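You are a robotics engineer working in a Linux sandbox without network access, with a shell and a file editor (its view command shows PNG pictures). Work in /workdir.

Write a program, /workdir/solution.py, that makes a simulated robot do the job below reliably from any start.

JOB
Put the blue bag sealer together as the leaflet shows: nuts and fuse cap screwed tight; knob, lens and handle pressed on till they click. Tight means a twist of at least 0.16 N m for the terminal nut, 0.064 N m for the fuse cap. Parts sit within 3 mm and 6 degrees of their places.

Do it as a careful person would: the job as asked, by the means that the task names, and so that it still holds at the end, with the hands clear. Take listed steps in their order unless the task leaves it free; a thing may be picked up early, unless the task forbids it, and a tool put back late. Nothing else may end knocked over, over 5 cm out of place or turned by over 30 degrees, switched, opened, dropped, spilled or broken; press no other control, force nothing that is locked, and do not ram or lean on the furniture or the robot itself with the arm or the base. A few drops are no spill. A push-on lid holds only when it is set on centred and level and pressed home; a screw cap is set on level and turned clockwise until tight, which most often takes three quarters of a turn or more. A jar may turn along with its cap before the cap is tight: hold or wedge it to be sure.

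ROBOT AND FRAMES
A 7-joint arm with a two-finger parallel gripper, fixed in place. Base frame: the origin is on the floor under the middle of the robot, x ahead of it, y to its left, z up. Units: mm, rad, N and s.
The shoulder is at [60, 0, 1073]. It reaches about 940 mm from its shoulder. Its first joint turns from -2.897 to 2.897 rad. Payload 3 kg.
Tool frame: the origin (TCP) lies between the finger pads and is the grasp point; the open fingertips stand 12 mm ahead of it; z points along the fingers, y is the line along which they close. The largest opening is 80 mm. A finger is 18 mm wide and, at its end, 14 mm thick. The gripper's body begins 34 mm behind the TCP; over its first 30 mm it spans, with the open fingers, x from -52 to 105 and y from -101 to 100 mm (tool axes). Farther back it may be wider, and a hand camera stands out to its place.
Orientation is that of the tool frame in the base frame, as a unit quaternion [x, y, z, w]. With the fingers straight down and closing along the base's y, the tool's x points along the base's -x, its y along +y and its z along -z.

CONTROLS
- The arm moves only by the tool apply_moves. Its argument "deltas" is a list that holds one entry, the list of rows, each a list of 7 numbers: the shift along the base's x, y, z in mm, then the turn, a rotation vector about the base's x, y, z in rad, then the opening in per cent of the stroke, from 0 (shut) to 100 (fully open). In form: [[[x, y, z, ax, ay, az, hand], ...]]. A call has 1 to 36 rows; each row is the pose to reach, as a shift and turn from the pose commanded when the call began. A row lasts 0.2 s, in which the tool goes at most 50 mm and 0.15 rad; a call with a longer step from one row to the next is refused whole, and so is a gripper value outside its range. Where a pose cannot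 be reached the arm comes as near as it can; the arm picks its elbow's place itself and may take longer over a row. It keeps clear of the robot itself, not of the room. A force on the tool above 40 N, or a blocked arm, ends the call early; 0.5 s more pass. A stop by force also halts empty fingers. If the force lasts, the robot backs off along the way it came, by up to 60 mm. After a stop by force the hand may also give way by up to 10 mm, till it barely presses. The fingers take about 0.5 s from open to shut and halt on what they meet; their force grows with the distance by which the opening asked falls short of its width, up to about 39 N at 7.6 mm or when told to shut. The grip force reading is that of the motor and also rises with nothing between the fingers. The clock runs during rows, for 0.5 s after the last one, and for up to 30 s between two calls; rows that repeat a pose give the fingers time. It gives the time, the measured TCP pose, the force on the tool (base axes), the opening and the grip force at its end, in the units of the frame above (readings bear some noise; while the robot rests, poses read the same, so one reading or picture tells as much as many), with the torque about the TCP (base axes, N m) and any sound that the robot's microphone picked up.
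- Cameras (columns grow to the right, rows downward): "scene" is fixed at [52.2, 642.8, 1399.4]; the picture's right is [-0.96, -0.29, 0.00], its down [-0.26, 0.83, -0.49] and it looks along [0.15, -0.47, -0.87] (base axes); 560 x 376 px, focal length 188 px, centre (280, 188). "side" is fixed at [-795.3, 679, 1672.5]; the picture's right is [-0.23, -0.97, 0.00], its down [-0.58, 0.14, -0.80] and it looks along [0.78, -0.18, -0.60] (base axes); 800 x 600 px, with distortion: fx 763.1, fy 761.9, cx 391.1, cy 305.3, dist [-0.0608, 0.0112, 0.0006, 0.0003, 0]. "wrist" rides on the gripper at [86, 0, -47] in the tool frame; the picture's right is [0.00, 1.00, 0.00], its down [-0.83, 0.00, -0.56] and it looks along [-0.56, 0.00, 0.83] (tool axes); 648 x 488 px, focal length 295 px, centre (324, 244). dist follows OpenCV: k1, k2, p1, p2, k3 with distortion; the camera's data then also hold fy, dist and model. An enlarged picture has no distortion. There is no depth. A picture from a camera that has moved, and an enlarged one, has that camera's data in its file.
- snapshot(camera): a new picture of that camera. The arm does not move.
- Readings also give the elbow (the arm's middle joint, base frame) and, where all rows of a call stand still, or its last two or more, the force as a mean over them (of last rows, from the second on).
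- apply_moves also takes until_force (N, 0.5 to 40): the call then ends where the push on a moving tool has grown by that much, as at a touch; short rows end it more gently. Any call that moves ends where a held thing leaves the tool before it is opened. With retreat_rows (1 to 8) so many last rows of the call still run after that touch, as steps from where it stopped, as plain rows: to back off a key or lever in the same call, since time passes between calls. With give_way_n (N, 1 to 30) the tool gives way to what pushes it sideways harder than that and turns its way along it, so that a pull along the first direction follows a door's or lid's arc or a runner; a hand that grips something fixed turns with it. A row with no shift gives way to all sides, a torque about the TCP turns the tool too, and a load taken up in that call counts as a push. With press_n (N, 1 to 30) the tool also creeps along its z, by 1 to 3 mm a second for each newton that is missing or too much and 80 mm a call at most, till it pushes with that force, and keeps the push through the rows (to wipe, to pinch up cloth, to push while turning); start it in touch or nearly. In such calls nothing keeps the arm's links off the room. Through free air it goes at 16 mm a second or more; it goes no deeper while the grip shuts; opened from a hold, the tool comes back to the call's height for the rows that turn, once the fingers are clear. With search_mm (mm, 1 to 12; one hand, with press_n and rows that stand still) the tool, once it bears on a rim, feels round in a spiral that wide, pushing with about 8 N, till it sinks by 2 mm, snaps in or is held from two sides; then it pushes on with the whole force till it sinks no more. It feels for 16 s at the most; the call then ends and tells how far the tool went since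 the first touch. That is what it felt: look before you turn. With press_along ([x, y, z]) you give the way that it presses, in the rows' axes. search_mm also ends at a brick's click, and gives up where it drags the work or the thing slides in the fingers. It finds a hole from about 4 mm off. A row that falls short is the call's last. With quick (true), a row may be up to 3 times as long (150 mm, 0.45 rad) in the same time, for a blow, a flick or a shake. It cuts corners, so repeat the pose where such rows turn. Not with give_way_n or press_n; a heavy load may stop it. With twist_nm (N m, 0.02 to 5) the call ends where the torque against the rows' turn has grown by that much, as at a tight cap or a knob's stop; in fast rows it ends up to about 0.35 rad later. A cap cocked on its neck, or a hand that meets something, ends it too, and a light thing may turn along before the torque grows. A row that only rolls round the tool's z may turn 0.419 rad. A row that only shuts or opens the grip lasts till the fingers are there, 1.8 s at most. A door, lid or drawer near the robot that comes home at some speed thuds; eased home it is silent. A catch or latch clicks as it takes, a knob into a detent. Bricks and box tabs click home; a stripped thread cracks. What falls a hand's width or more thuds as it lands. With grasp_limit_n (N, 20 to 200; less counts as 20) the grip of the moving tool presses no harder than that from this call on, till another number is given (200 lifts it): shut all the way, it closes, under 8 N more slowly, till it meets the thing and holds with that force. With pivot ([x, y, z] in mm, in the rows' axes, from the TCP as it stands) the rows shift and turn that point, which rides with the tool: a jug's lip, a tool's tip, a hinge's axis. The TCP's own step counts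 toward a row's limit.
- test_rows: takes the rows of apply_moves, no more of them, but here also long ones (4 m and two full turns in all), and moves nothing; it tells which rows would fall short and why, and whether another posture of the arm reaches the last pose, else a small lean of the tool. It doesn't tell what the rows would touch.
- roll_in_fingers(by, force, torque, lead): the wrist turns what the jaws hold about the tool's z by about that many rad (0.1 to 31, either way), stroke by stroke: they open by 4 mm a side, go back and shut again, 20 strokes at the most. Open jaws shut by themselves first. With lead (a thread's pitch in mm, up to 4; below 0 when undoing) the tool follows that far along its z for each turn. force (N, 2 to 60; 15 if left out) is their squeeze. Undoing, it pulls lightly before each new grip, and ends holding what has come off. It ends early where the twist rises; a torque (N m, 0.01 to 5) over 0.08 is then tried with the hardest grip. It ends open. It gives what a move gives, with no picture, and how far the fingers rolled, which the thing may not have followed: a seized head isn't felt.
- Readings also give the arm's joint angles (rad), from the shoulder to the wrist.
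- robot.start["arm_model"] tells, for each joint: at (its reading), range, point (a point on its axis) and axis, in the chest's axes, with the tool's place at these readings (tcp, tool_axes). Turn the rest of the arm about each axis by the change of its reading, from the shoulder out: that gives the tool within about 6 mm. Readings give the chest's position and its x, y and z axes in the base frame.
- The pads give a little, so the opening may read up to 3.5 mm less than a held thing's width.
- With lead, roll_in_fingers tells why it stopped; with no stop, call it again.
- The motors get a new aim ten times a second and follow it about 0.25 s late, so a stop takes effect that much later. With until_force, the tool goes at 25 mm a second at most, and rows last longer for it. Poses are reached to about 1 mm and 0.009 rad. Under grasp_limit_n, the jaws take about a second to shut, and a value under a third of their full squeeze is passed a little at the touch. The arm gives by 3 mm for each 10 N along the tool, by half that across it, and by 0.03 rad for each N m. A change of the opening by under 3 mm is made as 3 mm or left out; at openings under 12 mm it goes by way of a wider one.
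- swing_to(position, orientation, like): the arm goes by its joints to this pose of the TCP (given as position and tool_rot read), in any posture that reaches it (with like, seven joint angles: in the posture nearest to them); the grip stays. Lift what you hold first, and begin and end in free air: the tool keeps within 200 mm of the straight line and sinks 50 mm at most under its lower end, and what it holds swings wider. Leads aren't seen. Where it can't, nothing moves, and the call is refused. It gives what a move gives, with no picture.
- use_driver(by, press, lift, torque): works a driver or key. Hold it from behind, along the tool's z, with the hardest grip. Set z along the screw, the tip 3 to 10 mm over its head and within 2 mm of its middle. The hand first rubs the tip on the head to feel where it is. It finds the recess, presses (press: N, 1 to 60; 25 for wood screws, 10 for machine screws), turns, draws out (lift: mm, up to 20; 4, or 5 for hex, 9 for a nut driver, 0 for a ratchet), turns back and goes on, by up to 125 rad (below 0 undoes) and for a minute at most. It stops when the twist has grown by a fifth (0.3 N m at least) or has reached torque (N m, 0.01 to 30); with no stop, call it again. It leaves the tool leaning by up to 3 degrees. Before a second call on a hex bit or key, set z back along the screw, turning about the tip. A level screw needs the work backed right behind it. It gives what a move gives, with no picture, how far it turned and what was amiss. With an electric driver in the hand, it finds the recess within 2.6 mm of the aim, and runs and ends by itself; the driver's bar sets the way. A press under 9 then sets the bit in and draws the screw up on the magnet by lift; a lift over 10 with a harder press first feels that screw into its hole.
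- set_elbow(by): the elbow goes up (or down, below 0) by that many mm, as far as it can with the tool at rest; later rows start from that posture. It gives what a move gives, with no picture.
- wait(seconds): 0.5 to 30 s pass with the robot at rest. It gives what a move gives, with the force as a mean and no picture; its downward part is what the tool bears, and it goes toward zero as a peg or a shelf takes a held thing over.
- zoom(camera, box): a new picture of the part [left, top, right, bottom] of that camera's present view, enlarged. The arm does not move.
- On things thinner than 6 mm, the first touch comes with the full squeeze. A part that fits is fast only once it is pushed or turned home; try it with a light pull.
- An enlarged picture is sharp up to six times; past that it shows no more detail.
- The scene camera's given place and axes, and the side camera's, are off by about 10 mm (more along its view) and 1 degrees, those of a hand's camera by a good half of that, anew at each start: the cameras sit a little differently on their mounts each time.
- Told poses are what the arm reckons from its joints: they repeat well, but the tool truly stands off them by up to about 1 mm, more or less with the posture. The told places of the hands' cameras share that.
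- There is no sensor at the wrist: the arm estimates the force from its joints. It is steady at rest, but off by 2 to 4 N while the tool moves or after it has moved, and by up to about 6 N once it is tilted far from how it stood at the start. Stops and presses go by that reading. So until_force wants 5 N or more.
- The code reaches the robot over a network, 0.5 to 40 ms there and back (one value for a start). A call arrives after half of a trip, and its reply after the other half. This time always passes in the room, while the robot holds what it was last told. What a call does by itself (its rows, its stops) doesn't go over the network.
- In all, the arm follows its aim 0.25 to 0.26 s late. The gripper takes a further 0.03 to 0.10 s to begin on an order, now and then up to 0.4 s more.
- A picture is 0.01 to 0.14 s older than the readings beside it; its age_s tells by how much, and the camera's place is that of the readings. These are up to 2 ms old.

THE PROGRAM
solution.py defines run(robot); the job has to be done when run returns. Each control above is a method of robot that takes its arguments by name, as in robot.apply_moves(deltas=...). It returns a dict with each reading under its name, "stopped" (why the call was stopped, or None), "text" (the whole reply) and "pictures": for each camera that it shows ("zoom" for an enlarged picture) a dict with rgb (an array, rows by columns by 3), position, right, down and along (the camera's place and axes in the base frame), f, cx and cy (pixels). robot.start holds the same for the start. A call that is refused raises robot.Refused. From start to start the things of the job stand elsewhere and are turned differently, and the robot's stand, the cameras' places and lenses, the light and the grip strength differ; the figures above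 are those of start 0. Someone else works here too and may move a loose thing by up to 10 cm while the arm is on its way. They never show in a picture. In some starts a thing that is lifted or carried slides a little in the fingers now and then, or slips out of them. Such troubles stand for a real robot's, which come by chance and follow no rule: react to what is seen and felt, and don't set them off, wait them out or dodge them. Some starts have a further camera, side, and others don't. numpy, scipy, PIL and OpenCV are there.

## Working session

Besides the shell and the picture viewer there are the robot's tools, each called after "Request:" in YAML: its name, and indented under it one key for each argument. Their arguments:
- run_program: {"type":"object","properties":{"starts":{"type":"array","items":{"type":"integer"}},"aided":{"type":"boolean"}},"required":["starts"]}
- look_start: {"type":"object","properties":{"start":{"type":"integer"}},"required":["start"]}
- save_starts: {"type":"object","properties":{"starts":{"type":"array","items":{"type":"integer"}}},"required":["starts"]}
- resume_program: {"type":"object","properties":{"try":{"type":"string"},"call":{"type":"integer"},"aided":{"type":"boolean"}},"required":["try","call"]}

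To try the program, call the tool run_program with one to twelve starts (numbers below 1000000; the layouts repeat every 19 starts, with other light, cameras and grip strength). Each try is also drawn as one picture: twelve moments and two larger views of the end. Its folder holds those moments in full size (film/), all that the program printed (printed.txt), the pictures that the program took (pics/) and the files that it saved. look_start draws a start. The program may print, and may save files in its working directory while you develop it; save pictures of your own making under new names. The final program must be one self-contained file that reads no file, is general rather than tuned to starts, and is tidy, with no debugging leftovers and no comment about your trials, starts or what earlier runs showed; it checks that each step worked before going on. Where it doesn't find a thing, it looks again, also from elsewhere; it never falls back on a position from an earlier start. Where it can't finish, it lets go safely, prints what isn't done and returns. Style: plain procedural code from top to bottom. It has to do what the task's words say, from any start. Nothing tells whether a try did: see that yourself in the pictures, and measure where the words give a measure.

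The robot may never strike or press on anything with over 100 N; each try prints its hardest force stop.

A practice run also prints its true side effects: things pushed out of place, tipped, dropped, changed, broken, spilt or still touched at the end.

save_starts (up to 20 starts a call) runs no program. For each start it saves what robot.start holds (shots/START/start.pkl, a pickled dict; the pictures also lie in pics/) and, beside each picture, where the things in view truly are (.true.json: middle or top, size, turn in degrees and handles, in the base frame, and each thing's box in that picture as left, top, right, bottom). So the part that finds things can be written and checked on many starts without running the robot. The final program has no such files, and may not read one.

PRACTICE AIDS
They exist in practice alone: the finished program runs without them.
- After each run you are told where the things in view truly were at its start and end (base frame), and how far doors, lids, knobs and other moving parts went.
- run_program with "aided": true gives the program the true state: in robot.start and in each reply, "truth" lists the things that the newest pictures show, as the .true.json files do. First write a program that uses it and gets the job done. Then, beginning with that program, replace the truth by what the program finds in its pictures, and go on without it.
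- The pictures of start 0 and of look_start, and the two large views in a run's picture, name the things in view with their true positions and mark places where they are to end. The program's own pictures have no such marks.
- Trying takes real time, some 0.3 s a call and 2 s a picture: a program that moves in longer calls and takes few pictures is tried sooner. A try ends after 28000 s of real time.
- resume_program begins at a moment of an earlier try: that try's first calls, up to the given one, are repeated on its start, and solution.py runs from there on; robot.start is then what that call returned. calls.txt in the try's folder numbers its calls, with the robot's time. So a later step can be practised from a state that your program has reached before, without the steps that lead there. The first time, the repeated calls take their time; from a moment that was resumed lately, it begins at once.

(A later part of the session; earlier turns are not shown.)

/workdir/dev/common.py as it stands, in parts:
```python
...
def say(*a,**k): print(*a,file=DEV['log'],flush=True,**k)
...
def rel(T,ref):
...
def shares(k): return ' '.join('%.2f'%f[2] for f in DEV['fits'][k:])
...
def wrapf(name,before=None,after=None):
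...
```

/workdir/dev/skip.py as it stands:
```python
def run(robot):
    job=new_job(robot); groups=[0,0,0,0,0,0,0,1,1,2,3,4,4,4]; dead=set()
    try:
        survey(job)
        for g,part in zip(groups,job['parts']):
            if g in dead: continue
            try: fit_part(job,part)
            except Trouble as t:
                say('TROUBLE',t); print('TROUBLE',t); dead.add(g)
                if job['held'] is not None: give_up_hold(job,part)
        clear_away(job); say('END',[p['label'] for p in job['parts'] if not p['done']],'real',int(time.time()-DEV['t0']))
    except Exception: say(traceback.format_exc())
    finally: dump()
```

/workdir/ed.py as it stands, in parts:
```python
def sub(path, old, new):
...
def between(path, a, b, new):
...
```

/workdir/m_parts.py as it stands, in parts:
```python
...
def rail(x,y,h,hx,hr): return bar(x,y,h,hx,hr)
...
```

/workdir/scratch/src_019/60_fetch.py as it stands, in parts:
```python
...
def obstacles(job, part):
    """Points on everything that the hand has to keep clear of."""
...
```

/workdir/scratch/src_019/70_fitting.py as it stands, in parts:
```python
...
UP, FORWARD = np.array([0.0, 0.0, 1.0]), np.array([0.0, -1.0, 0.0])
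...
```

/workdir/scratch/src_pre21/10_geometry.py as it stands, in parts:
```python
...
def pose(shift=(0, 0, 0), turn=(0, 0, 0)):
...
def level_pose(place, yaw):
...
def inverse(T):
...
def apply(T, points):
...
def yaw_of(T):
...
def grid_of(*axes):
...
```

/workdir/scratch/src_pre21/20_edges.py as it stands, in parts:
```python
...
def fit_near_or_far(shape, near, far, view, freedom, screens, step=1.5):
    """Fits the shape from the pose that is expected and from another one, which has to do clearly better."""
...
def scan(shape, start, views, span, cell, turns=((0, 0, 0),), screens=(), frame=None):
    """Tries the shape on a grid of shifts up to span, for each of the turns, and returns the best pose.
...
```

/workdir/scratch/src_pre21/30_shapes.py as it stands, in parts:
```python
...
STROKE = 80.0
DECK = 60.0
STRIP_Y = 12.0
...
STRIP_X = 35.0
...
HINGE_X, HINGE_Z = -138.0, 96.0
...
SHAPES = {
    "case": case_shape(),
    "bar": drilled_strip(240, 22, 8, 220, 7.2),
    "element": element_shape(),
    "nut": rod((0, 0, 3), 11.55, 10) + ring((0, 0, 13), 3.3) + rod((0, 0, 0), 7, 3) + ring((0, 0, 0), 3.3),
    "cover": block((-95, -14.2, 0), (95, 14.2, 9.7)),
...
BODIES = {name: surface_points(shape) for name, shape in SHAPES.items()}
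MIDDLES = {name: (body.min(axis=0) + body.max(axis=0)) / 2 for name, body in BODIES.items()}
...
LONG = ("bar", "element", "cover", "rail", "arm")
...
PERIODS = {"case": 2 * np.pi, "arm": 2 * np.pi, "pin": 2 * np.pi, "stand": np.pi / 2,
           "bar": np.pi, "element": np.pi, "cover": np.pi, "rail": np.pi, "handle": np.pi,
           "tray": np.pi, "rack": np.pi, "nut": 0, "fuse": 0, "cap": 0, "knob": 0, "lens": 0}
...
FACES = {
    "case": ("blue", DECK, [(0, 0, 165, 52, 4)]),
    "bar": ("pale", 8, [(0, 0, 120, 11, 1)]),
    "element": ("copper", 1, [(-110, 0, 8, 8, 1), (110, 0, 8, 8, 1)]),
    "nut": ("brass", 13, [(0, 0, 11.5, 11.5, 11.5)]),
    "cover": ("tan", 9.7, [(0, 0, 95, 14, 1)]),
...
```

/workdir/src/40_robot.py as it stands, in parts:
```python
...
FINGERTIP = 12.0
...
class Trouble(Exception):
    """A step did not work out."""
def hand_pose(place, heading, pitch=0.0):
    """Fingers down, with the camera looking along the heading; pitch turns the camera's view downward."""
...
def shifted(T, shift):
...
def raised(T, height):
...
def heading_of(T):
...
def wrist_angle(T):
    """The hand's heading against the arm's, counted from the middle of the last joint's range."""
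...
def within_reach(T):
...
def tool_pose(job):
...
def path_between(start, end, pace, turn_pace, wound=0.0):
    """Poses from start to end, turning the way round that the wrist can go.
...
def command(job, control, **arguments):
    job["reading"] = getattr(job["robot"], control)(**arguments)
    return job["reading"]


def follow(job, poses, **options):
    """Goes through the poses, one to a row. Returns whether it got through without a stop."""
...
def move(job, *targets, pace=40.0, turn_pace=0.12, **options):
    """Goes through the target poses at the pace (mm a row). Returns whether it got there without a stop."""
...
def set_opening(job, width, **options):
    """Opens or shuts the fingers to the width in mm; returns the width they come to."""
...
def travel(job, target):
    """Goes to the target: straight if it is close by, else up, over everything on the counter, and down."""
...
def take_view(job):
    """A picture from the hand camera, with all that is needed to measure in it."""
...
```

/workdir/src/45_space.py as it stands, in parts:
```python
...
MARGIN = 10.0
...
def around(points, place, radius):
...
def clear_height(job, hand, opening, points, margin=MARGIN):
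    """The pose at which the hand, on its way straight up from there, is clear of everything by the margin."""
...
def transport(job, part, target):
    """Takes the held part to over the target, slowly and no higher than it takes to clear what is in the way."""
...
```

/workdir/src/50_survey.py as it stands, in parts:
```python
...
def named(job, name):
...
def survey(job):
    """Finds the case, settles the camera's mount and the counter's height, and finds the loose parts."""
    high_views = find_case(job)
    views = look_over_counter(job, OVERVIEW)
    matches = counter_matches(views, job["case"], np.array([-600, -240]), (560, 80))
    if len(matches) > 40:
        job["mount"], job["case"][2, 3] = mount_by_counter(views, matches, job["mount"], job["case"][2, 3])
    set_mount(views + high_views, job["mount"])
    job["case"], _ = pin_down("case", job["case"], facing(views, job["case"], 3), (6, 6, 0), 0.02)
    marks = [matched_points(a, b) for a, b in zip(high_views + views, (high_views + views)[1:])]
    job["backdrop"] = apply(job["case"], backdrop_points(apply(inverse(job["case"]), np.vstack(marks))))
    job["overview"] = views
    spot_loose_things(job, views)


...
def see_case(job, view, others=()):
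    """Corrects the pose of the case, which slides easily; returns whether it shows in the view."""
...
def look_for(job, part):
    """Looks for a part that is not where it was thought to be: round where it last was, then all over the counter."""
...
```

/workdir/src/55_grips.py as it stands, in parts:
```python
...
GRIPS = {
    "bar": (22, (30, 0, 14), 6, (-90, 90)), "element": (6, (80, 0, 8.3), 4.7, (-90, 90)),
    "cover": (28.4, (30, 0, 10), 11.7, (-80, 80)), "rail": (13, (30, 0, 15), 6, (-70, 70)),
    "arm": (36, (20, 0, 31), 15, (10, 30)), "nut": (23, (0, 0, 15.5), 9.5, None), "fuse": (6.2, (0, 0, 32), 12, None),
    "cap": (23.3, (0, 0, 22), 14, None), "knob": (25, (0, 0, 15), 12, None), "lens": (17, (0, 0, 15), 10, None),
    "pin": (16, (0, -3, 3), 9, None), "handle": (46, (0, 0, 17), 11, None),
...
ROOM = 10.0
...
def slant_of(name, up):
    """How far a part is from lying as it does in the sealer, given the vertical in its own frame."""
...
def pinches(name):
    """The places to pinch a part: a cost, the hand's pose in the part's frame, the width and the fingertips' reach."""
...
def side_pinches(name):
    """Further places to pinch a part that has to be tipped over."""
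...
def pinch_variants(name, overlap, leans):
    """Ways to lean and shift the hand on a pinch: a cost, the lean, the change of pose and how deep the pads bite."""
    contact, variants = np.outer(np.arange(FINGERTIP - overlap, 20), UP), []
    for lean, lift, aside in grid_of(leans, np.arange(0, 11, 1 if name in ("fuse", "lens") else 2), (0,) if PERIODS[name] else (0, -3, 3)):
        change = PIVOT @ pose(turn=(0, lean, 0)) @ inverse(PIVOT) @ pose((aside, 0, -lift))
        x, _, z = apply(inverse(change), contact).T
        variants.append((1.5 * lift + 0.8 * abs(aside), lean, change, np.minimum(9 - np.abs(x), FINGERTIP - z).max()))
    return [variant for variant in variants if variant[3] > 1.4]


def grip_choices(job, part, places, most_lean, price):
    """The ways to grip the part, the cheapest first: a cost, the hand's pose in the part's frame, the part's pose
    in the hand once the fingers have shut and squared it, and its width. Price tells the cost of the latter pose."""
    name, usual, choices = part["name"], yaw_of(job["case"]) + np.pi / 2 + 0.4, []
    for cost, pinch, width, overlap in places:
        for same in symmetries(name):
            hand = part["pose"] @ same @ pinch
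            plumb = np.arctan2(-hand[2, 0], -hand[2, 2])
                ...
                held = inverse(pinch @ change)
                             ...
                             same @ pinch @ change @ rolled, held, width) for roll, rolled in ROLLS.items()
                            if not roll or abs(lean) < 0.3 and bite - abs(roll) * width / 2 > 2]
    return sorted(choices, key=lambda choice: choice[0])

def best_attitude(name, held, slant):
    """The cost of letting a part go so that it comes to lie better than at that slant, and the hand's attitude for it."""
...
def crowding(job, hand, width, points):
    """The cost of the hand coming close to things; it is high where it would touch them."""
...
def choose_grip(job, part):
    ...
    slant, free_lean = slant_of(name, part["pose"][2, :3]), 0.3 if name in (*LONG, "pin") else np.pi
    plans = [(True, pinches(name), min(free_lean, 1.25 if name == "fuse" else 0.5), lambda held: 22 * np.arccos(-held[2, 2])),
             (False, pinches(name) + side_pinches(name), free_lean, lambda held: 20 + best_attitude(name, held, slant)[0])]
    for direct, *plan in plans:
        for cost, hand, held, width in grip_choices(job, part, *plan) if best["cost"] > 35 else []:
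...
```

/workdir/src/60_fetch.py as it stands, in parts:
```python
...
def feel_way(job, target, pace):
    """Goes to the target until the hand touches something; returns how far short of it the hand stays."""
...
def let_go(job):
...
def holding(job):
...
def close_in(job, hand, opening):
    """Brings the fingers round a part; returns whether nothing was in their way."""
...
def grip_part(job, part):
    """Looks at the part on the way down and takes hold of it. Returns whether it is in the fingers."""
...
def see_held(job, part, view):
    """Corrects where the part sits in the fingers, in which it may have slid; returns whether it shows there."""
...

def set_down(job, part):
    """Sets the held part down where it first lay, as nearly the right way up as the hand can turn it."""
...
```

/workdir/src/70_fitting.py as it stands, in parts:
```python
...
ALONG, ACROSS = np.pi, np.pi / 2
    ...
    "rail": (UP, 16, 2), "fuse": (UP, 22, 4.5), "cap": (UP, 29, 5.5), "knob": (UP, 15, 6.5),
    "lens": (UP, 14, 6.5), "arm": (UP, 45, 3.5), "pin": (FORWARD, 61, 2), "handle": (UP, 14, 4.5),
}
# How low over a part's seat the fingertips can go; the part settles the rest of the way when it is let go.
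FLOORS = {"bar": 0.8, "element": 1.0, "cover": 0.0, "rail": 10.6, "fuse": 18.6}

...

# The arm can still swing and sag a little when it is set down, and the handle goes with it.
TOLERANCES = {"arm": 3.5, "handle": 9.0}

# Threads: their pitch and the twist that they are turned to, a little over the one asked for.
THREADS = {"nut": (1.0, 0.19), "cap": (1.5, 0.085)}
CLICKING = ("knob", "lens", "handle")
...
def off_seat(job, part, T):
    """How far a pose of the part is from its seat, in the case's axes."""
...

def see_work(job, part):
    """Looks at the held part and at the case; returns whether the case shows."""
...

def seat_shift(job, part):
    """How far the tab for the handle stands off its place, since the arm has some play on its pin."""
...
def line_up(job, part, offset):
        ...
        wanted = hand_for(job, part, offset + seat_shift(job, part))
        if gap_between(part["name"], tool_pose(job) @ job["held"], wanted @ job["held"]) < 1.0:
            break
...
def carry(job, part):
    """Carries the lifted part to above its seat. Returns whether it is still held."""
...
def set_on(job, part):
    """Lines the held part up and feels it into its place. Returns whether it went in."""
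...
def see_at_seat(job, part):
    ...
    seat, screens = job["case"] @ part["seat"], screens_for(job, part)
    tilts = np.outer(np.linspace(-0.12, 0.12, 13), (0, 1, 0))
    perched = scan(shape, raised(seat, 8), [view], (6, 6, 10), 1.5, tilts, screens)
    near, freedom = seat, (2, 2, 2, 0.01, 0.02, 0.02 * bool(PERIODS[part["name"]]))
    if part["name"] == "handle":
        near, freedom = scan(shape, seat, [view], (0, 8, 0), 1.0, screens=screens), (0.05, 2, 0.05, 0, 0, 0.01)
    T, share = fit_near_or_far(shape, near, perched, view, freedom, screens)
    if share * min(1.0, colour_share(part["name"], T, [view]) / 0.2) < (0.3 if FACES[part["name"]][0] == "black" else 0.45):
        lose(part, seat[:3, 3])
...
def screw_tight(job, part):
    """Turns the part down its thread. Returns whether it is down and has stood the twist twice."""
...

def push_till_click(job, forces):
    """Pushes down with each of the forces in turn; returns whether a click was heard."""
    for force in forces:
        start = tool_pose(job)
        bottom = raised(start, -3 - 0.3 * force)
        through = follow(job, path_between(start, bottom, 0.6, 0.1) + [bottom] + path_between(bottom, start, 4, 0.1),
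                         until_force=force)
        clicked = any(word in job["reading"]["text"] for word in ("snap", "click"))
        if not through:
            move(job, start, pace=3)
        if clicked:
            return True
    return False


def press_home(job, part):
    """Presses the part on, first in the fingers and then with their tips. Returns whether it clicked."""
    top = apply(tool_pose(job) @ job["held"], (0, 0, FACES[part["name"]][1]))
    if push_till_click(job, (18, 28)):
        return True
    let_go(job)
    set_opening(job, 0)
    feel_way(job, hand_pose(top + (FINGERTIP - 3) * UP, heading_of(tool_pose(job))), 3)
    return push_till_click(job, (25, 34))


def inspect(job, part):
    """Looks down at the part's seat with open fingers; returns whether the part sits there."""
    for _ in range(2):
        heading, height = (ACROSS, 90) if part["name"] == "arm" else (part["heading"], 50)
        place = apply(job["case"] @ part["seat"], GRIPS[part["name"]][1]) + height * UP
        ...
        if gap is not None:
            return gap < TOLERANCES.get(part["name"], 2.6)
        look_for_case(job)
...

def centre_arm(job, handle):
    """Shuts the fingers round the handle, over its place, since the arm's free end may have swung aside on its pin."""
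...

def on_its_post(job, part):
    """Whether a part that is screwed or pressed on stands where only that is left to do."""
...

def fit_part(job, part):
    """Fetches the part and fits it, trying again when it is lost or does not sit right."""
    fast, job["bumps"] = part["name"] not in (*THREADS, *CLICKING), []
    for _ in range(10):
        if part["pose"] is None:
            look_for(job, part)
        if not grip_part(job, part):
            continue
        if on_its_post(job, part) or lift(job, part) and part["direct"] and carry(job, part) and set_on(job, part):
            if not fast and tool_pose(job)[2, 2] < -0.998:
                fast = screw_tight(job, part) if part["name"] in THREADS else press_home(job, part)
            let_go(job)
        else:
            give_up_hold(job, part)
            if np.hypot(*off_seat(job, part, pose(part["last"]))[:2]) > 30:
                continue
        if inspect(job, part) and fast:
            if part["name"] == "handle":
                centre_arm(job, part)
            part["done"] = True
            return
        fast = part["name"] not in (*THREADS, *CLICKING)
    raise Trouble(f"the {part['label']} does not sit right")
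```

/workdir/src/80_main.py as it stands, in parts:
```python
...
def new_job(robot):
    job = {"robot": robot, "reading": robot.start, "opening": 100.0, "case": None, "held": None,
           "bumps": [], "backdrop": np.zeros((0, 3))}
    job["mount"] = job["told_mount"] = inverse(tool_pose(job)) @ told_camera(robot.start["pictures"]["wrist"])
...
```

```bash
cd /workdir; cat rep.py ed.py build.sh; for d in runs/023_*; do awk -v d=$d '/^##/{p=$0} /choice/{last=$0} /  grip /{ if (last !~ /lean\/roll -?0.00 -?0.00/) print d, p, last}' $d/dev.txt; done | cut -c1-200; grep -h "heard" runs/023_*/dev.txt | sed 's/.*heard/heard/' | cut -c1-60 | sort | uniq -c
```

```text
import sys,re,glob
# usage: rep.py RUN  -> only the unusual lines of each start
for d in sorted(glob.glob('/workdir/runs/%s_start*'%sys.argv[1]),key=lambda d:int(d.split('start')[-1])):
    try: L=open(d+'/dev.txt').read().split('\n')
    except: print(d,'no log'); continue
    print('=====',d.split('/')[-1]); head=None; out=[]; show=0
    for l in L:
        if l.startswith('## '): head=l[3:]; continue
        odd=re.search(r'!!|False|left the|passed its limit|out of reach|TROUBLE|END|Error|blocked|thud|crack|TURN|NUDGE',l) and 'case#' not in l and 'grip False' not in l or (show and ('TRUE' in l or 'found' in l))
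        m=re.match(r'\s+held#\d+ True \S+ \S+ \[([^\]]*)\] \[([^\]]*)\]',l)
        if m and (max(abs(float(x)) for x in m[1].split())>2.2 or max(abs(float(x)) for x in m[2].split())>40): odd=True
        if 'grip False' in l: odd=True
        if 'LOOK_FOR ' in l or 'INSPECT' in l and 'False' in l: show=1
        elif 'TRUE' not in l and 'found' not in l and 'spotted' not in l and 'case#' not in l and 'search' not in l: show=0
        if odd:
            l=re.sub(r'\s+',' ',l).replace('; the commanded pose is now the measured one','').replace("{'until_force': 8.0}",'uf')
            out.append((head,l[:125]))
    last=None; n=0; cap=int(sys.argv[2]) if len(sys.argv)>2 else 7
    for h,l in out:
        if h!=last: n=0; print(' ##',h); last=h
        n+=1
        if n<=cap or 'END' in l or 'TROUBLE' in l: print('  ',l)
def sub(path, old, new):
    s=open(path).read(); assert s.count(old)==1,(path,old,s.count(old)); open(path,'w').write(s.replace(old,new))
def between(path, a, b, new):
    s=open(path).read(); i=s.index(a); j=s.index(b,i) if b else len(s); open(path,'w').write(s[:i]+new+s[j:])
#!/bin/bash
# usage: build.sh [dev files]  -> solution.py
cd /workdir; cat $(ls src/*.py | sort) "$@" > solution.py; python3 -m py_compile solution.py
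runs/023_start10 ## hinge pin    choice [-0.  -3.6  3. ] direct cost 3 lean/roll -0.08 0.00 pitch -0.08 head 1.53 swing 0.0 gap 6.8 low 10.5 0.0s
runs/023_start14 ## terminal nut at the free end    choice [ 0.  -0.  19.5] direct cost 12 lean/roll -0.00 -0.12 pitch -0.00 head 1.83 swing 0.0 gap 2.1 low 8.0 1.4s
runs/023_start14 ## back clamp rail    choice [30.  0. 15.] direct cost 6 lean/roll -0.00 0.12 pitch -0.00 head -3.13 swing 0.0 gap 4.3 low 11.6 0.1s
runs/023_start14 ## pressure arm    choice [20.  0. 31.] direct cost 10 lean/roll -0.00 0.22 pitch -0.00 head -3.02 swing 0.0 gap 4.3 low 11.0 0.3s
runs/023_start14 ## hinge pin    choice [-0.  -3.6  3. ] direct cost 3 lean/roll -0.08 0.00 pitch -0.08 head 1.64 swing 0.0 gap 4.2 low 7.0 0.0s
runs/023_start40 ## pressure arm    choice [20.  0. 31.] direct cost 9 lean/roll -0.00 0.22 pitch 0.00 head 2.98 swing 0.0 gap 7.4 low 11.2 0.5s
runs/023_start40 ## pressure arm    choice [20.  0. 31.] direct cost 9 lean/roll -0.00 0.22 pitch 0.00 head 2.95 swing 0.0 gap 7.7 low 11.5 0.3s
runs/023_start40 ## hinge pin    choice [-0.  -3.6  3. ] direct cost 3 lean/roll -0.08 0.00 pitch -0.08 head 1.54 swing 0.0 gap 3.1 low 6.8 0.1s
runs/023_start40 ## handle    choice [ 0. -0. 19.] direct cost 8 lean/roll -0.00 -0.12 pitch -0.00 head 1.62 swing 0.0 gap 2.6 low 6.9 0.1s
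runs/023_start41 ## strip cover    choice [ 0.  0. -4.] !! REGRASP cost 158 lean/roll 3.14 -0.00 pitch -0.00 head -3.11 swing 0.0 gap 5.5 low 13.3 0.6s
runs/023_start41 ## strip cover    choice [-80.   0.  -4.] !! REGRASP cost 230 lean/roll 3.14 -0.00 pitch -0.00 head 3.11 swing 0.0 gap -0.6 low 5.3 5.2s
runs/023_start41 ## strip cover    choice [-60.   0.  -4.] !! REGRASP cost 232 lean/roll 3.14 -0.00 pitch -0.00 head 3.11 swing 0.0 gap -2.1 low 5.7 6.2s
runs/023_start41 ## strip cover    choice [-20.   0.  -4.] !! REGRASP cost 234 lean/roll 3.14 -0.00 pitch -0.00 head 3.11 swing 0.0 gap -4.1 low 6.0 1.9s
runs/023_start41 ## strip cover    choice [-20.  -0.  -4.] !! REGRASP cost 233 lean/roll 3.14 0.00 pitch 0.00 head 3.11 swing 0.0 gap -4.1 low 5.9 3.3s
runs/023_start41 ## strip cover    choice [-20.   0.  -4.] !! REGRASP cost 234 lean/roll 3.14 -0.00 pitch 0.00 head 3.11 swing 0.0 gap -4.3 low 5.9 3.1s
runs/023_start41 ## pressure arm    choice [30.  0. 31.] direct cost 10 lean/roll -0.00 0.22 pitch 0.00 head 3.04 swing 0.0 gap 9.4 low 11.1 0.2s
runs/023_start41 ## pressure arm    choice [20. -0. 31.] direct cost 9 lean/roll -0.00 0.12 pitch -0.00 head 3.03 swing 0.0 gap 1.6 low 15.0 0.1s
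runs/023_start41 ## pressure arm    choice [20. -0. 31.] direct cost 8 lean/roll -0.00 0.12 pitch -0.00 head 3.02 swing 0.0 gap 1.9 low 15.1 0.1s
runs/023_start41 ## pressure arm    choice [30. -0. 33.] direct cost 9 lean/roll -0.00 0.12 pitch 0.00 head 3.05 swing 0.0 gap 3.1 low 17.3 0.1s
runs/023_start41 ## pressure arm    choice [30. -0. 33.] direct cost 9 lean/roll -0.00 0.12 pitch 0.00 head 3.04 swing 0.0 gap 2.9 low 17.0 0.1s
runs/023_start41 ## pressure arm    choice [30. -0. 33.] direct cost 9 lean/roll -0.00 0.12 pitch 0.00 head 3.04 swing 0.0 gap 3.2 low 17.1 0.1s
runs/023_start42 ## pressure arm    choice [20.  0. 31.] direct cost 9 lean/roll -0.00 0.22 pitch -0.00 head 3.04 swing 0.0 gap 8.8 low 10.2 0.4s
runs/023_start42 ## hinge pin    choice [-0.  -3.6  3. ] direct cost 3 lean/roll -0.08 0.00 pitch -0.08 head 1.52 swing 0.0 gap 4.2 low 7.5 0.1s
runs/023_start44 ## back clamp rail    choice [70.  0. 15.] direct cost 8 lean/roll -0.00 0.12 pitch -0.00 head -3.08 swing 0.0 gap 4.8 low 11.7 0.5s
runs/023_start44 ## front clamp rail    choice [-70.7   0.   19. ] direct cost 25 lean/roll -0.07 -0.00 pitch 0.00 head -0.00 swing 0.0 gap 0.6 low 70.7 13.5s
runs/023_start44 ## front clamp rail    choice [40.2 -0.  19. ] direct cost 22 lean/roll -0.02 0.00 pitch -0.00 head -3.14 swing 0.0 gap 0.4 low 69.9 10.7s
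runs/023_start44 ## pressure arm    choice [20.  0. 31.] direct cost 10 lean/roll -0.00 0.22 pitch -0.00 head -3.07 swing 0.0 gap 3.1 low 11.1 0.2s
runs/023_start44 ## hinge pin    choice [-0.  -3.6  3. ] direct cost 3 lean/roll -0.08 0.00 pitch -0.08 head 1.68 swing 0.0 gap 4.7 low 7.5 0.0s
runs/023_start46 ## pressure arm    choice [20.  0. 31.] direct cost 10 lean/roll -0.00 0.22 pitch -0.00 head -3.05 swing 0.0 gap 7.1 low 11.0 0.4s
runs/023_start46 ## hinge pin    choice [-0.  -3.6  3. ] direct cost 3 lean/roll -0.08 0.00 pitch -0.08 head 1.53 swing 0.0 gap 4.5 low 7.5 0.1s
runs/023_start47 ## pressure arm    choice [20.  0. 31.] direct cost 9 lean/roll -0.00 0.22 pitch 0.00 head 2.93 swing 0.0 gap 10.3 low 11.3 0.7s
runs/023_start47 ## hinge pin    choice [-0.  -3.6  3. ] direct cost 3 lean/roll -0.08 0.00 pitch -0.08 head 1.54 swing 0.0 gap 3.8 low 6.9 0.0s
runs/023_start47 ## handle    choice [-0.  0. 19.] direct cost 10 lean/roll -0.00 -0.12 pitch -0.00 head 0.54 swing 0.0 gap 2.9 low 6.5 0.2s
runs/023_start5 ## pressure arm    choice [19.2  0.  30.9] direct cost 9 lean/roll 0.12 0.12 pitch 0.12 head -2.98 swing 0.0 gap 4.3 low 13.6 0.2s
runs/023_start5 ## hinge pin    choice [-0.  -3.6  3. ] direct cost 3 lean/roll -0.08 0.00 pitch -0.08 head 1.51 swing 0.0 gap 3.7 low 6.4 0.1s
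runs/023_start51 ## pressure arm    choice [20.  0. 31.] direct cost 11 lean/roll -0.00 -0.22 pitch 0.00 head -0.18 swing 0.0 gap 6.2 low 11.7 0.2s
runs/023_start51 ## hinge pin    choice [-0.  -3.6  3. ] direct cost 3 lean/roll -0.08 0.00 pitch -0.08 head 1.44 swing 0.0 gap 4.2 low 7.1 0.0s
runs/023_start53 ## pressure arm    choice [30.  0. 31.] direct cost 10 lean/roll -0.00 0.22 pitch 0.00 head -2.97 swing 0.0 gap 5.2 low 11.5 0.4s
runs/023_start53 ## hinge pin    choice [-0.  -3.6  3. ] direct cost 5 lean/roll -0.08 0.00 pitch -0.07 head 1.78 swing 0.0 gap 1.8 low 8.1 0.1s
runs/023_start7 ## pressure arm    choice [20.  0. 31.] direct cost 10 lean/roll -0.00 0.22 pitch -0.00 head -2.99 swing 0.0 gap 10.7 low 11.4 0.5s
runs/023_start7 ## hinge pin    choice [-0.  -3.6  3. ] direct cost 3 lean/roll -0.08 0.00 pitch -0.08 head 1.60 swing 0.0 gap 5.2 low 7.4 0.1s
     17 heard: snap
      2 heard: snap stopped in row 12: touch
      3 heard: snap stopped in row 13: touch
      2 heard: snap stopped in row 14: touch
      9 heard: snap stopped in row 15: touch
      1 heard: snap stopped in row 16: touch
      1 heard: snap stopped in row 18: touch
      1 heard: thud
```

```bash
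cd /workdir; cat > scratch/slides.py <<'E'
import re,glob,sys,numpy as np
for d in sorted(glob.glob('runs/%s_*'%sys.argv[1])):
    p=''
    for l in open(d+'/dev.txt'):
        if l.startswith('##'): p=l.strip()
        m=re.match(r'\s+held#(\d+) (\w+) (.*?) \[(.*?)\] \[(.*?)\] w (.*)',l)
        if m:
            t=np.array(m[4].split(),float); r=np.array(m[5].split(),float)
            if np.abs(t).max()>1.8 or np.abs(r).max()>30 or m[2]=='False': print(d[9:],p[3:20],m[1],m[2],m[3],t,r,m[6])
E
./py scratch/slides.py 023
```

```text
start10 insulating bar 32 True 0.95 0.95 [ 0.2 -0.  -2.4] [  0. -46.   1.] 21.0
start10 terminal nut at t 135 False 0.00 0.25 [0. 0. 0.] [0. 0. 0.] 0.0
start10 front clamp rail 263 True 0.69 0.69 [-0.7 -0.  -1. ] [  0. -35.   0.] 11.8
start10 lamp lens 385 True 0.36 0.49 [0.4 0.1 1.9] [  0. -56.   0.] 16.0
start10 lamp lens 387 True 0.48 0.57 [-0.2 -0.1 -0.3] [ 0. 33.  0.] 16.0
start10 handle 481 True 0.58 0.58 [-2.   0.2  0.5] [ 0. -6. -1.] 45.5
start14 handle 456 True 0.55 0.56 [-2.2 -0.   2.1] [2. 8. 0.] 45.3
start40 back clamp rail 227 False 0.31 0.56 [-1.4  0.7 -6.7] [-1. 83. -2.] 0.0
start40 pressure arm 456 True 0.51 0.53 [ 3.9 -0.2 -0.2] [  3. -26.  -7.] 35.7
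start40 pressure arm 468 True 0.53 0.57 [-1.9 -0.2  1. ] [ 1. 66.  4.] 35.7
start40 pressure arm 478 True 0.54 0.52 [-1.5 -0.1  0.2] [ 1. 44.  1.] 35.7
start40 pressure arm 490 True 0.45 0.43 [-1.  -0.   0.2] [ 0. 33.  1.] 35.7
start40 pressure arm 544 True 0.70 0.70 [-2.   0.1 -2. ] [-1. 18.  2.] 36.0
start40 pressure arm 565 True 0.69 0.68 [-2.5  0.1 -0.8] [ 0. 18.  2.] 35.7
start40 hinge pin 593 False 0.24 0.24 [ 0.  0. -0.] [0. 0. 0.] 14.3
start40 handle 609 True 0.37 0.35 [-1.7 -0.3  2. ] [-1.  3.  3.] 46.2
start41 strip cover 666 True 0.37 0.69 [-0.6  0.1 -6.8] [ 0. 12. -3.] 27.6
start41 strip cover 693 True 0.45 0.67 [-0.7 -0.1  7.6] [ 0. -2.  1.] 27.6
start41 strip cover 706 True 0.35 0.35 [-0.3 -0.  -0.8] [ 0. 66.  0.] 27.6
start41 strip cover 721 True 0.35 0.67 [-0.7 -0.2  7.8] [ 2. -7.  8.] 27.6
start41 pressure arm 876 True 0.31 0.57 [-4.1 -0.6 -3.2] [  5. 102.  -7.] 36.3
start41 pressure arm 880 True 0.60 0.69 [-2.6 -0.1  4.9] [ 1. 79. -3.] 36.3
start41 pressure arm 888 True 0.72 0.72 [-0.5  0.2 -0.1] [-1. 33.  1.] 35.7
start41 pressure arm 957 True 0.72 0.72 [-2.6  0.1 -1.6] [ 0. 17.  1.] 36.6
start41 pressure arm 1046 True 0.73 0.72 [-2.2  0.1 -1.1] [ 0. 17.  5.] 36.6
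start41 pressure arm 1048 True 0.64 0.66 [ 1.9 -0.1 -0.3] [ -2. -28.   2.] 36.3
start41 pressure arm 1147 True 0.57 0.68 [-4.1 -0.5  3.4] [ -1. 113.   5.] 36.0
start41 pressure arm 1248 True 0.56 0.74 [-3.4 -0.4  3.8] [  3. 128.   2.] 35.7
start42 pressure arm 404 True 0.66 0.50 [ 2.  -0.8 -0.2] [  4.  -6. -13.] 35.8
start44 back clamp rail 216 True 0.75 0.83 [-2.1 -0.1 -4.4] [  0. -31.   2.] 12.1
start44 front clamp rail 279 True 0.32 0.79 [-4.7  0.1  7.8] [-1. 83. -1.] 11.9
start46 lamp lens 411 True 0.41 0.49 [-0.5  0.   0.6] [  0. -31.   0.] 15.9
start46 pressure arm 435 True 0.48 0.51 [-1.9  0.2 -1. ] [-3. 55.  8.] 36.7
start46 pressure arm 439 True 0.49 0.49 [-1.4 -0.2  1.4] [ 3. 37. -4.] 36.7
start5 lamp lens 399 True 0.55 0.66 [ 1.3  0.  -0.3] [  0. -90.   0.] 15.8
start5 pressure arm 416 True 0.73 0.73 [ 2.1  0.2 -0. ] [ -2. -43.   5.] 36.2
start5 pressure arm 422 True 0.67 0.68 [-2.   0.1 -0.8] [ 0. 52.  6.] 35.8
start5 handle 471 True 0.67 0.67 [-1.9  0.2  0.7] [ 0. -4.  0.] 45.4
start51 insulating bar 34 True 0.91 0.91 [ 0.2 -0.  -1.5] [  0. -33.   0.] 21.1
start51 pressure arm 482 True 0.75 0.77 [-0.3  0.2 -3.1] [1. 4. 0.] 35.8
start53 pressure arm 410 True 0.63 0.77 [-3.  -0.6  3.1] [ -1. 152.  12.] 35.8
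start7 insulating bar 43 True 0.90 0.89 [ 0.6 -0.  -1.8] [  0. -78.   1.] 20.9
start7 heating element 76 True 0.63 0.46 [-1.9 -0.   0.1] [ 0. 14. -2.] 4.9
start7 strip cover 208 True 0.29 0.56 [-0.1 -0.1 -9.1] [  0. -49.   8.] 27.7
start7 pressure arm 403 True 0.45 0.57 [ 2.1  0.2 -2.2] [-1. -6. -1.] 36.9
start7 hinge pin 435 False 0.23 0.23 [0. 0. 0.] [0. 0. 0.] 14.4
start7 handle 455 True 0.52 0.52 [-2.5  0.2  0.8] [ 1. -2.  6.] 45.2
```

```bash
cd /workdir; cat > /tmp/e1.py <<'E'
from ed import *
G='src/55_grips.py'; F='src/70_fitting.py'; H='src/60_fetch.py'; R='src/40_robot.py'; S='src/50_survey.py'; M='src/80_main.py'
# (a) (b)
sub(G,'"element": (6, (80, 0, 8.3), 4.7, (-90, 90))','"element": (6, (30, 0, 8.3), 4.7, (-90, 90))')
sub(G,'"rail": (13, (30, 0, 15), 6, (-70, 70))','"rail": (13, (30, 0, 16), 5, (-70, 70))')
sub(F,'"rail": 10.6','"rail": 12.2')
sub(F,'"arm": (UP, 45, 3.5)','"arm": (UP, 45, 12)')
sub(F,"wanted @ job[\"held\"]) < 1.0:","wanted @ job[\"held\"]) < (0.7 if part[\"name\"] in LONG else 1.0):")
sub(F,'''    tilts = np.outer(np.linspace(-0.12, 0.12, 13), (0, 1, 0))
    perched = scan(shape, raised(seat, 8), [view], (6, 6, 10), 1.5, tilts, screens)
    near, freedom = seat, (2, 2, 2, 0.01, 0.02, 0.02 * bool(PERIODS[part["name"]]))
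    if part["name"] == "handle":
        near, freedom = scan(shape, seat, [view], (0, 8, 0), 1.0, screens=screens), (0.05, 2, 0.05, 0, 0, 0.01)
    T, share = fit_near_or_far(shape, near, perched, view, freedom, screens)
''','''    tilts = grid_of([0], np.linspace(-0.12, 0.12, 13), np.linspace(-0.05, 0.05, 5) if part["name"] in LONG else [0])
    perched = scan(shape, raised(seat, 8), [view], (6, 6, 10), 1.5, tilts, screens)
    freedom = (2, 2, 2, 0.01, 0.02, 0.02 * bool(PERIODS[part["name"]]))
    T, share = fit_near_or_far(shape, seat, perched, view, freedom, screens)
''')
sub(F,'''(ACROSS, 90) if part["name"] == "arm" else''','''(ACROSS, 90) if part["name"] in LONG else''')
sub(F,'''return gap < TOLERANCES.get(part["name"], 2.6)''','''return gap < (3.5 if part["name"] == "arm" else 2.6)''')
between(F,'# The arm can still swing and sag','# Threads:','')
# (d)
sub(R,'''    job["reading"] = getattr(job["robot"], control)(**arguments)
''','''    job["reading"] = getattr(job["robot"], control)(**arguments)
    job["clicked"] |= any(sound in job["reading"]["text"] for sound in ("snap", "click"))
''')
sub(M,'''"bumps": [], "backdrop"''','''"clicked": False, "bumps": [], "backdrop"''')
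between(F,'def see_work','def seat_shift','''def see_arm(job, view, screens):
    """Corrects the pose of the fitted arm, which can swing a little on its pin."""
    arm, hinge = named(job, "arm"), job["case"] @ pose((HINGE_X, STRIP_Y, HINGE_Z))
    swings = np.outer(np.linspace(-0.02, 0.02, 11), UP)
    swung = scan(SHAPES["arm"], job["case"] @ arm["seat"], [view], (1, 1, 0), 1.0, swings, screens, hinge)
    arm["pose"], _ = fit_near_or_far(SHAPES["arm"], arm["pose"], swung, view, (0.3, 1, 0.3, 0.001, 0.001, 0.007), screens)


def see_work(job, part):
    """Looks at the held part and at the case; returns whether the case shows."""
    view = take_view(job)
    see_held(job, part, view)
    in_hand = [(SHAPES[part["name"]], view["tool"] @ job["held"])]
    case = see_case(job, view, in_hand)
    if part["name"] == "handle" and case:
        see_arm(job, view, in_hand)
    return case


''')
between(F,'def push_till_click','def inspect','''def push_till_click(job, forces):
    """Pushes down with each of the forces in turn until a click has been heard."""
    for force in forces:
        if job["clicked"]:
            return
        start = tool_pose(job)
        bottom = raised(start, -3 - 0.3 * force)
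        if not follow(job, path_between(start, bottom, 0.6, 0.1) + [bottom] + path_between(bottom, start, 4, 0.1),
                      until_force=force):
            move(job, start, pace=3)


def press_home(job, part):
    """Presses the part on, first in the fingers and then with their tips. Returns whether it clicked."""
    top = apply(tool_pose(job) @ job["held"], (0, 0, FACES[part["name"]][1]))
    push_till_click(job, (18, 28))
    if not job["clicked"]:
        let_go(job)
        set_opening(job, 0)
        feel_way(job, hand_pose(top + (FINGERTIP - 3) * UP, heading_of(tool_pose(job))), 3)
        push_till_click(job, (25, 34))
    return job["clicked"]


''')
between(F,'def centre_arm','def on_its_post','''def centre_arm(job):
    """Shuts the fingers round the handle, over its place, since the arm's free end may have swung aside on its pin."""
    handle = named(job, "handle")
    for _ in range(3):
        if close_in(job, job["case"] @ handle["seat"] @ hand_pose(GRIPS["handle"][1], ALONG), STROKE - ROOM):
            set_opening(job, 0)
        let_go(job)
        view = take_view(job)
        see_case(job, view)
        see_arm(job, view, [(SHAPES["handle"], handle["pose"])])
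        if abs(seat_shift(job, handle)[1]) < 1.8:
            return
    raise Trouble("the pressure arm does not stay over the strip")


def smooth_cover(job):
    """Strokes the strip cover toward the back rail with the fingertips, to make room for the front rail."""
    top = job["case"] @ hand_pose((STRIP_X, STRIP_Y + 1, DECK + 10 + FINGERTIP), ACROSS)
    job["opening"] = 0.0
    travel(job, raised(top, 25))
    feel_way(job, raised(top, -0.5), 2.5)
    move(job, shifted(tool_pose(job), job["case"][:3, :3] @ (0, 3, -0.5)), pace=1)
    let_go(job)


''')
between(F,'def fit_part',None,'''def fit_part(job, part):
    """Fetches the part and fits it, trying again when it is lost or does not sit right."""
    name, job["bumps"] = part["name"], []
    for _ in range(10):
        if part["pose"] is None:
            look_for(job, part)
        if not grip_part(job, part):
            continue
        fast, job["clicked"] = name not in (*THREADS, *CLICKING), False
        if on_its_post(job, part) or lift(job, part) and part["direct"] and carry(job, part) and set_on(job, part):
            if not fast and tool_pose(job)[2, 2] < -0.998:
                fast = screw_tight(job, part) if name in THREADS else press_home(job, part)
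            let_go(job)
        else:
            give_up_hold(job, part)
            if np.hypot(*off_seat(job, part, pose(part["last"]))[:2]) > 30:
                continue
        if fast and name in CLICKING:
            part.update(done=True, pose=job["case"] @ part["seat"])
            return
        seated = inspect(job, part)
        if not seated and name == "rail" and part["pose"] is not None and part["seat"][1, 3] < STRIP_Y:
            smooth_cover(job)
            seated = inspect(job, part)
        if seated and fast:
            part["done"] = True
            return
    raise Trouble(f"the {part['label']} does not sit right")
''')
sub(M,'''            fit_part(job, part)
''','''            fit_part(job, part)
        centre_arm(job)
''')
# (c)
sub(G,'''    for lean, lift, aside in grid_of(leans, np.arange(0, 11, 1 if name in ("fuse", "lens") else 2), (0,) if PERIODS[name] else (0, -3, 3)):
''','''    lifts = np.arange(0, 5 if name == "arm" else 11, 1 if name in ("fuse", "lens") else 2)
    for lean, lift, aside in grid_of(leans, lifts, (0,) if PERIODS[name] else (0, -3, 3)):
''')
sub(G,'def grip_choices(job, part, places, most_lean, price):','def grip_choices(job, part, places, most_lean, most_roll, price):')
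sub(G,'if not roll or abs(lean) < 0.3 and bite','if not roll or abs(roll) <= most_roll and abs(lean) < 0.3 and bite')
sub(G,'''    plans = [(True, pinches(name), min(free_lean, 1.25 if name == "fuse" else 0.5), lambda held: 22 * np.arccos(-held[2, 2])),
             (False, pinches(name) + side_pinches(name), free_lean, lambda held: 20 + best_attitude(name, held, slant)[0])]
''','''    lean, roll = {"arm": (0.1, 0.0), "fuse": (1.25, 0.12)}.get(name, (min(free_lean, 0.5), 0.12))
    plans = [(True, pinches(name), lean, roll, lambda held: 22 * np.arccos(-held[2, 2])),
             (False, pinches(name) + side_pinches(name), free_lean, 1, lambda held: 20 + best_attitude(name, held, slant)[0])]
''')
between(H,'def set_down',None,'''def free_spot(job, part, points):
    """A pose from which an upright hand can take the part up: where it first lay, or on the counter before the case."""
    name, body = part["name"], BODIES[part["name"]]
    _, pinch, width, _ = min(pinches(name), key=lambda place: place[0])
    spots = [(crowding(job, part["home"] @ pinch, width, points), part["home"])]
    for x, y in grid_of(np.arange(-200, 201, 20), (-157, -130, -100)):
        T = job["counter"] @ pose((x, y, -body[:, 2].min()))
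        nearby = around(points, T[:3, 3], 260)
        if not (np.abs(apply(inverse(T), nearby) - MIDDLES[name])[:, :2] < np.ptp(body, axis=0)[:2] / 2 + MARGIN).all(axis=1).any():
            spots.append((crowding(job, T @ pinch, width, nearby) + 6 + 0.01 * abs(x), T))
    return min(spots, key=lambda spot: spot[0])[1]


def set_down(job, part):
    """Sets the held part down, as nearly the right way up as the hand can turn it.
    Returns the pose that it then has, or None if it is yet to tip over."""
    name, points = part["name"], obstacles(job, part)
    spot, attitude = free_spot(job, part, points), best_attitude(name, job["held"], slant_of(name, part["pose"][2, :3]))[1]
    choices = []
    for turn in np.arange(0, 6.2, np.pi if name in LONG else np.pi / 8):
        hand = level_pose((0, 0, 0), yaw_of(spot) - yaw_of(attitude @ job["held"]) + turn) @ attitude
        place = apply(spot, MIDDLES[name]) - apply(hand @ job["held"], MIDDLES[name])
        place[2] = apply(spot, BODIES[name])[:, 2].min() - apply(hand @ job["held"], BODIES[name])[:, 2].min()
        hand = clear_height(job, shifted(hand, place), job["width"] + ROOM, points, 1.0)
        cost = hand[2, 3] + 2 * abs(wrist_angle(hand) - wrist_angle(tool_pose(job))) + 500 * (not within_reach(hand))
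        choices.append((cost, hand, spot @ pose(MIDDLES[name], turn * UP) @ pose(-MIDDLES[name])))
    _, hand, resting = min(choices, key=lambda choice: choice[0])
    there = transport(job, part, hand) and feel_way(job, hand, 3) < 10
    return resting if there and holding(job) and slant_of(name, (hand @ job["held"])[2, :3]) < 0.3 else None


def give_up_hold(job, part):
    """Sets the part down if it is still in the fingers, and lets go."""
    part["pose"] = set_down(job, part) if holding(job) else None
    part["last"] = apply(tool_pose(job) @ job["held"], MIDDLES[part["name"]])
    let_go(job)
''')
sub(S,'''    job["overview"] = views
''','''    job["overview"], job["counter"] = views, job["case"].copy()
''')
E
./py /tmp/e1.py && sed -i 's/^        clear_away(job); say/        if job["parts"][-1]["done"]: centre_arm(job)\n        clear_away(job); say/' dev/skip.py && cat >> dev/common.py <<'E'
wrapf('see_arm',None,lambda j,r,c,k,v,s:say('   arm#%d'%v['n'],shares(k),rel(named(j,'arm')['pose'],j['case']@named(j,'arm')['seat'])))
wrapf('smooth_cover',lambda j:say('  !! SMOOTH_COVER'))
E
./build.sh dev/common.py dev/skip.py; cat scratch/t_grip.py; cat show.py; grep -n "look#\|## pressure" runs/023_start7/dev.txt | grep -A3 pressure
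```

```text
import sys,pickle,time,glob
exec(''.join(open(f).read() for f in sorted(glob.glob('/workdir/src/*.py'))))
np.set_printoptions(suppress=True,precision=1,linewidth=200)
def state(run,k):
    j=pickle.load(open('/workdir/runs/%s/state_%d.pkl'%(run,k),'rb')); j['bumps']=[]
    for t in j['things']: t.setdefault('last',None)
    return j
def tell(j,p,tag=''):
    t=time.time()
    try: r=choose_grip(j,p)
    except Trouble as e: print(p['name'],tag,e,'%.1fs'%(time.time()-t)); return
    s=''
    if not r['direct']:
        c,a=best_attitude(p['name'],r['held'],slant_of(p['name'],p['pose'][2,:3])); s='att %.2f %.2f slant %.2f'%(np.arctan2(a[2,0],-a[0,0]),np.arctan2(-a[2,1],-a[2,2]),slant_of(p['name'],(a@r['held'])[2,:3]))
    print(p['name'],tag,grip_text(j,p,r),s,'%.1fs'%(time.time()-t))
def grip_text(j,p,r):
    h=p['pose']@r['hand']; o=min(80,r['width']+ROOM)
    return '%s %s cost %.0f lean/roll %.2f %.2f pitch %.2f head %.2f swing %.1f gap %.1f low %.1f'%(r['hand'][:3,3],'direct' if r['direct'] else '!! REGRASP',r['cost'],np.arctan2(r['held'][0,2],-r['held'][2,2]),np.arcsin((r['held']@r['hand'])[2,1]),np.arcsin(h[2,0]),wrap(heading_of(h)-yaw_of(j['case'])),r['swing'],clearance(h,o,obstacles(j,p),r['width']-4),lowest_point(h,o)-j['case'][2,3])
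if __name__=='__main__':
  run=sys.argv[1]
  for k in range(13):
    j=state(run,k); p=j['parts'][k]; tell(j,p)
    if len(sys.argv)>2:
      for rest,_ in RESTS[p['name']][1:]:
        for spot,yaw in (((-200,-150),0.3),((250,-100),1.2)):
          heights=height_map(apply(inverse(j['case']),obstacles(j,p)),3)
          p['pose']=righted(p['name'],j['case']@resting_poses(p['name'],rest,yaw,np.array([spot],float),heights)[0]); tell(j,p,'  rest %s'%(np.round(rest,1)))
import sys,pickle,cv2,numpy as np,glob
exec(''.join(open(f).read() for f in sorted(glob.glob('/workdir/src/*.py'))))
from mont import mont
def load(run):
    L=pickle.load(open('/workdir/runs/%s/log.pkl'%run,'rb')); V={}
    for v in L['views']:
        v['rgb']=cv2.imdecode(np.frombuffer(v['rgb'],np.uint8),1); V[v['n']]=v
    L['V']=V; return L
def full(L,n):
    v=L['V'][n]
    if 'tones' not in v:
        v['tones']=tones_of(v['rgb']); v['colours']=colours_of(v['rgb']); set_mount([v],L['job']['mount'])
    return v
def draw(v,items,crop=None,size=640):
    pts=[seen_edges(v,SHAPES[n],T,1.0,sc)['pixels'] for n,T,sc in items]
    H,W=v['rgb'].shape[:2]; x0,y0,x1,y1=0,0,W,H
    if crop and len(pts) and len(pts[-1]):
        c=(pts[-1].min(0)+pts[-1].max(0))/2; h=max(45,(pts[-1].max(0)-pts[-1].min(0)).max()/2+15)
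        x0,y0=int(max(0,c[0]-h*1.33)),int(max(0,c[1]-h)); x1,y1=int(min(W,c[0]+h*1.33)),int(min(H,c[1]+h))
    s=min(size/(x1-x0),size*.753/(y1-y0)); im=cv2.resize(v['rgb'][y0:y1,x0:x1],None,fx=s,fy=s,interpolation=cv2.INTER_CUBIC)
    for k,p in enumerate(pts):
        for q in (p+.5-(x0,y0))*s: cv2.circle(im,(int(q[0]),int(q[1])),0 if s<1.5 else 1,[(0,255,0),(255,0,255),(255,255,0),(0,255,255)][k%4],-1)
    cv2.putText(im,str(v['n']),(5,18),0,.6,(255,255,0),2); return im
if __name__=='__main__':
    L=load(sys.argv[1]); out=[]
    for a in sys.argv[2:]:
        n,*nm=a.split(':'); v=full(L,int(n))
        F=[f for f in L['fits'] if f[3][-1]==int(n) and f[0]!='?' and (not nm or f[0]==nm[0])][-3:]
        print(n,[(f[0],round(f[2],2),f[5]) for f in F])
        out.append(draw(v,[(f[0],f[1],[(SHAPES[s],P) for s,P in f[4]]) for f in F],bool(nm)))
    mont(out,cols=2)
292:## pressure arm
294:   look#396 True 0.56 0.56 0.56 [-1.3  0.7  0. ] [0 0 0] at [  44.6 -140.8    0.1] [  0   0 152]
296:   look#398 True 0.57 0.57 0.66 [1.5 0.3 0.5] [ 0 -1  1] at [  45.9 -140.4    0.6] [  1  -1 153]
313:   look#419 True 0.53 0.53 0.53 [ 0.3 -0.2  0. ] [0 0 5] at [410.9 -48.2  18. ] [ 1 -2 27]
```

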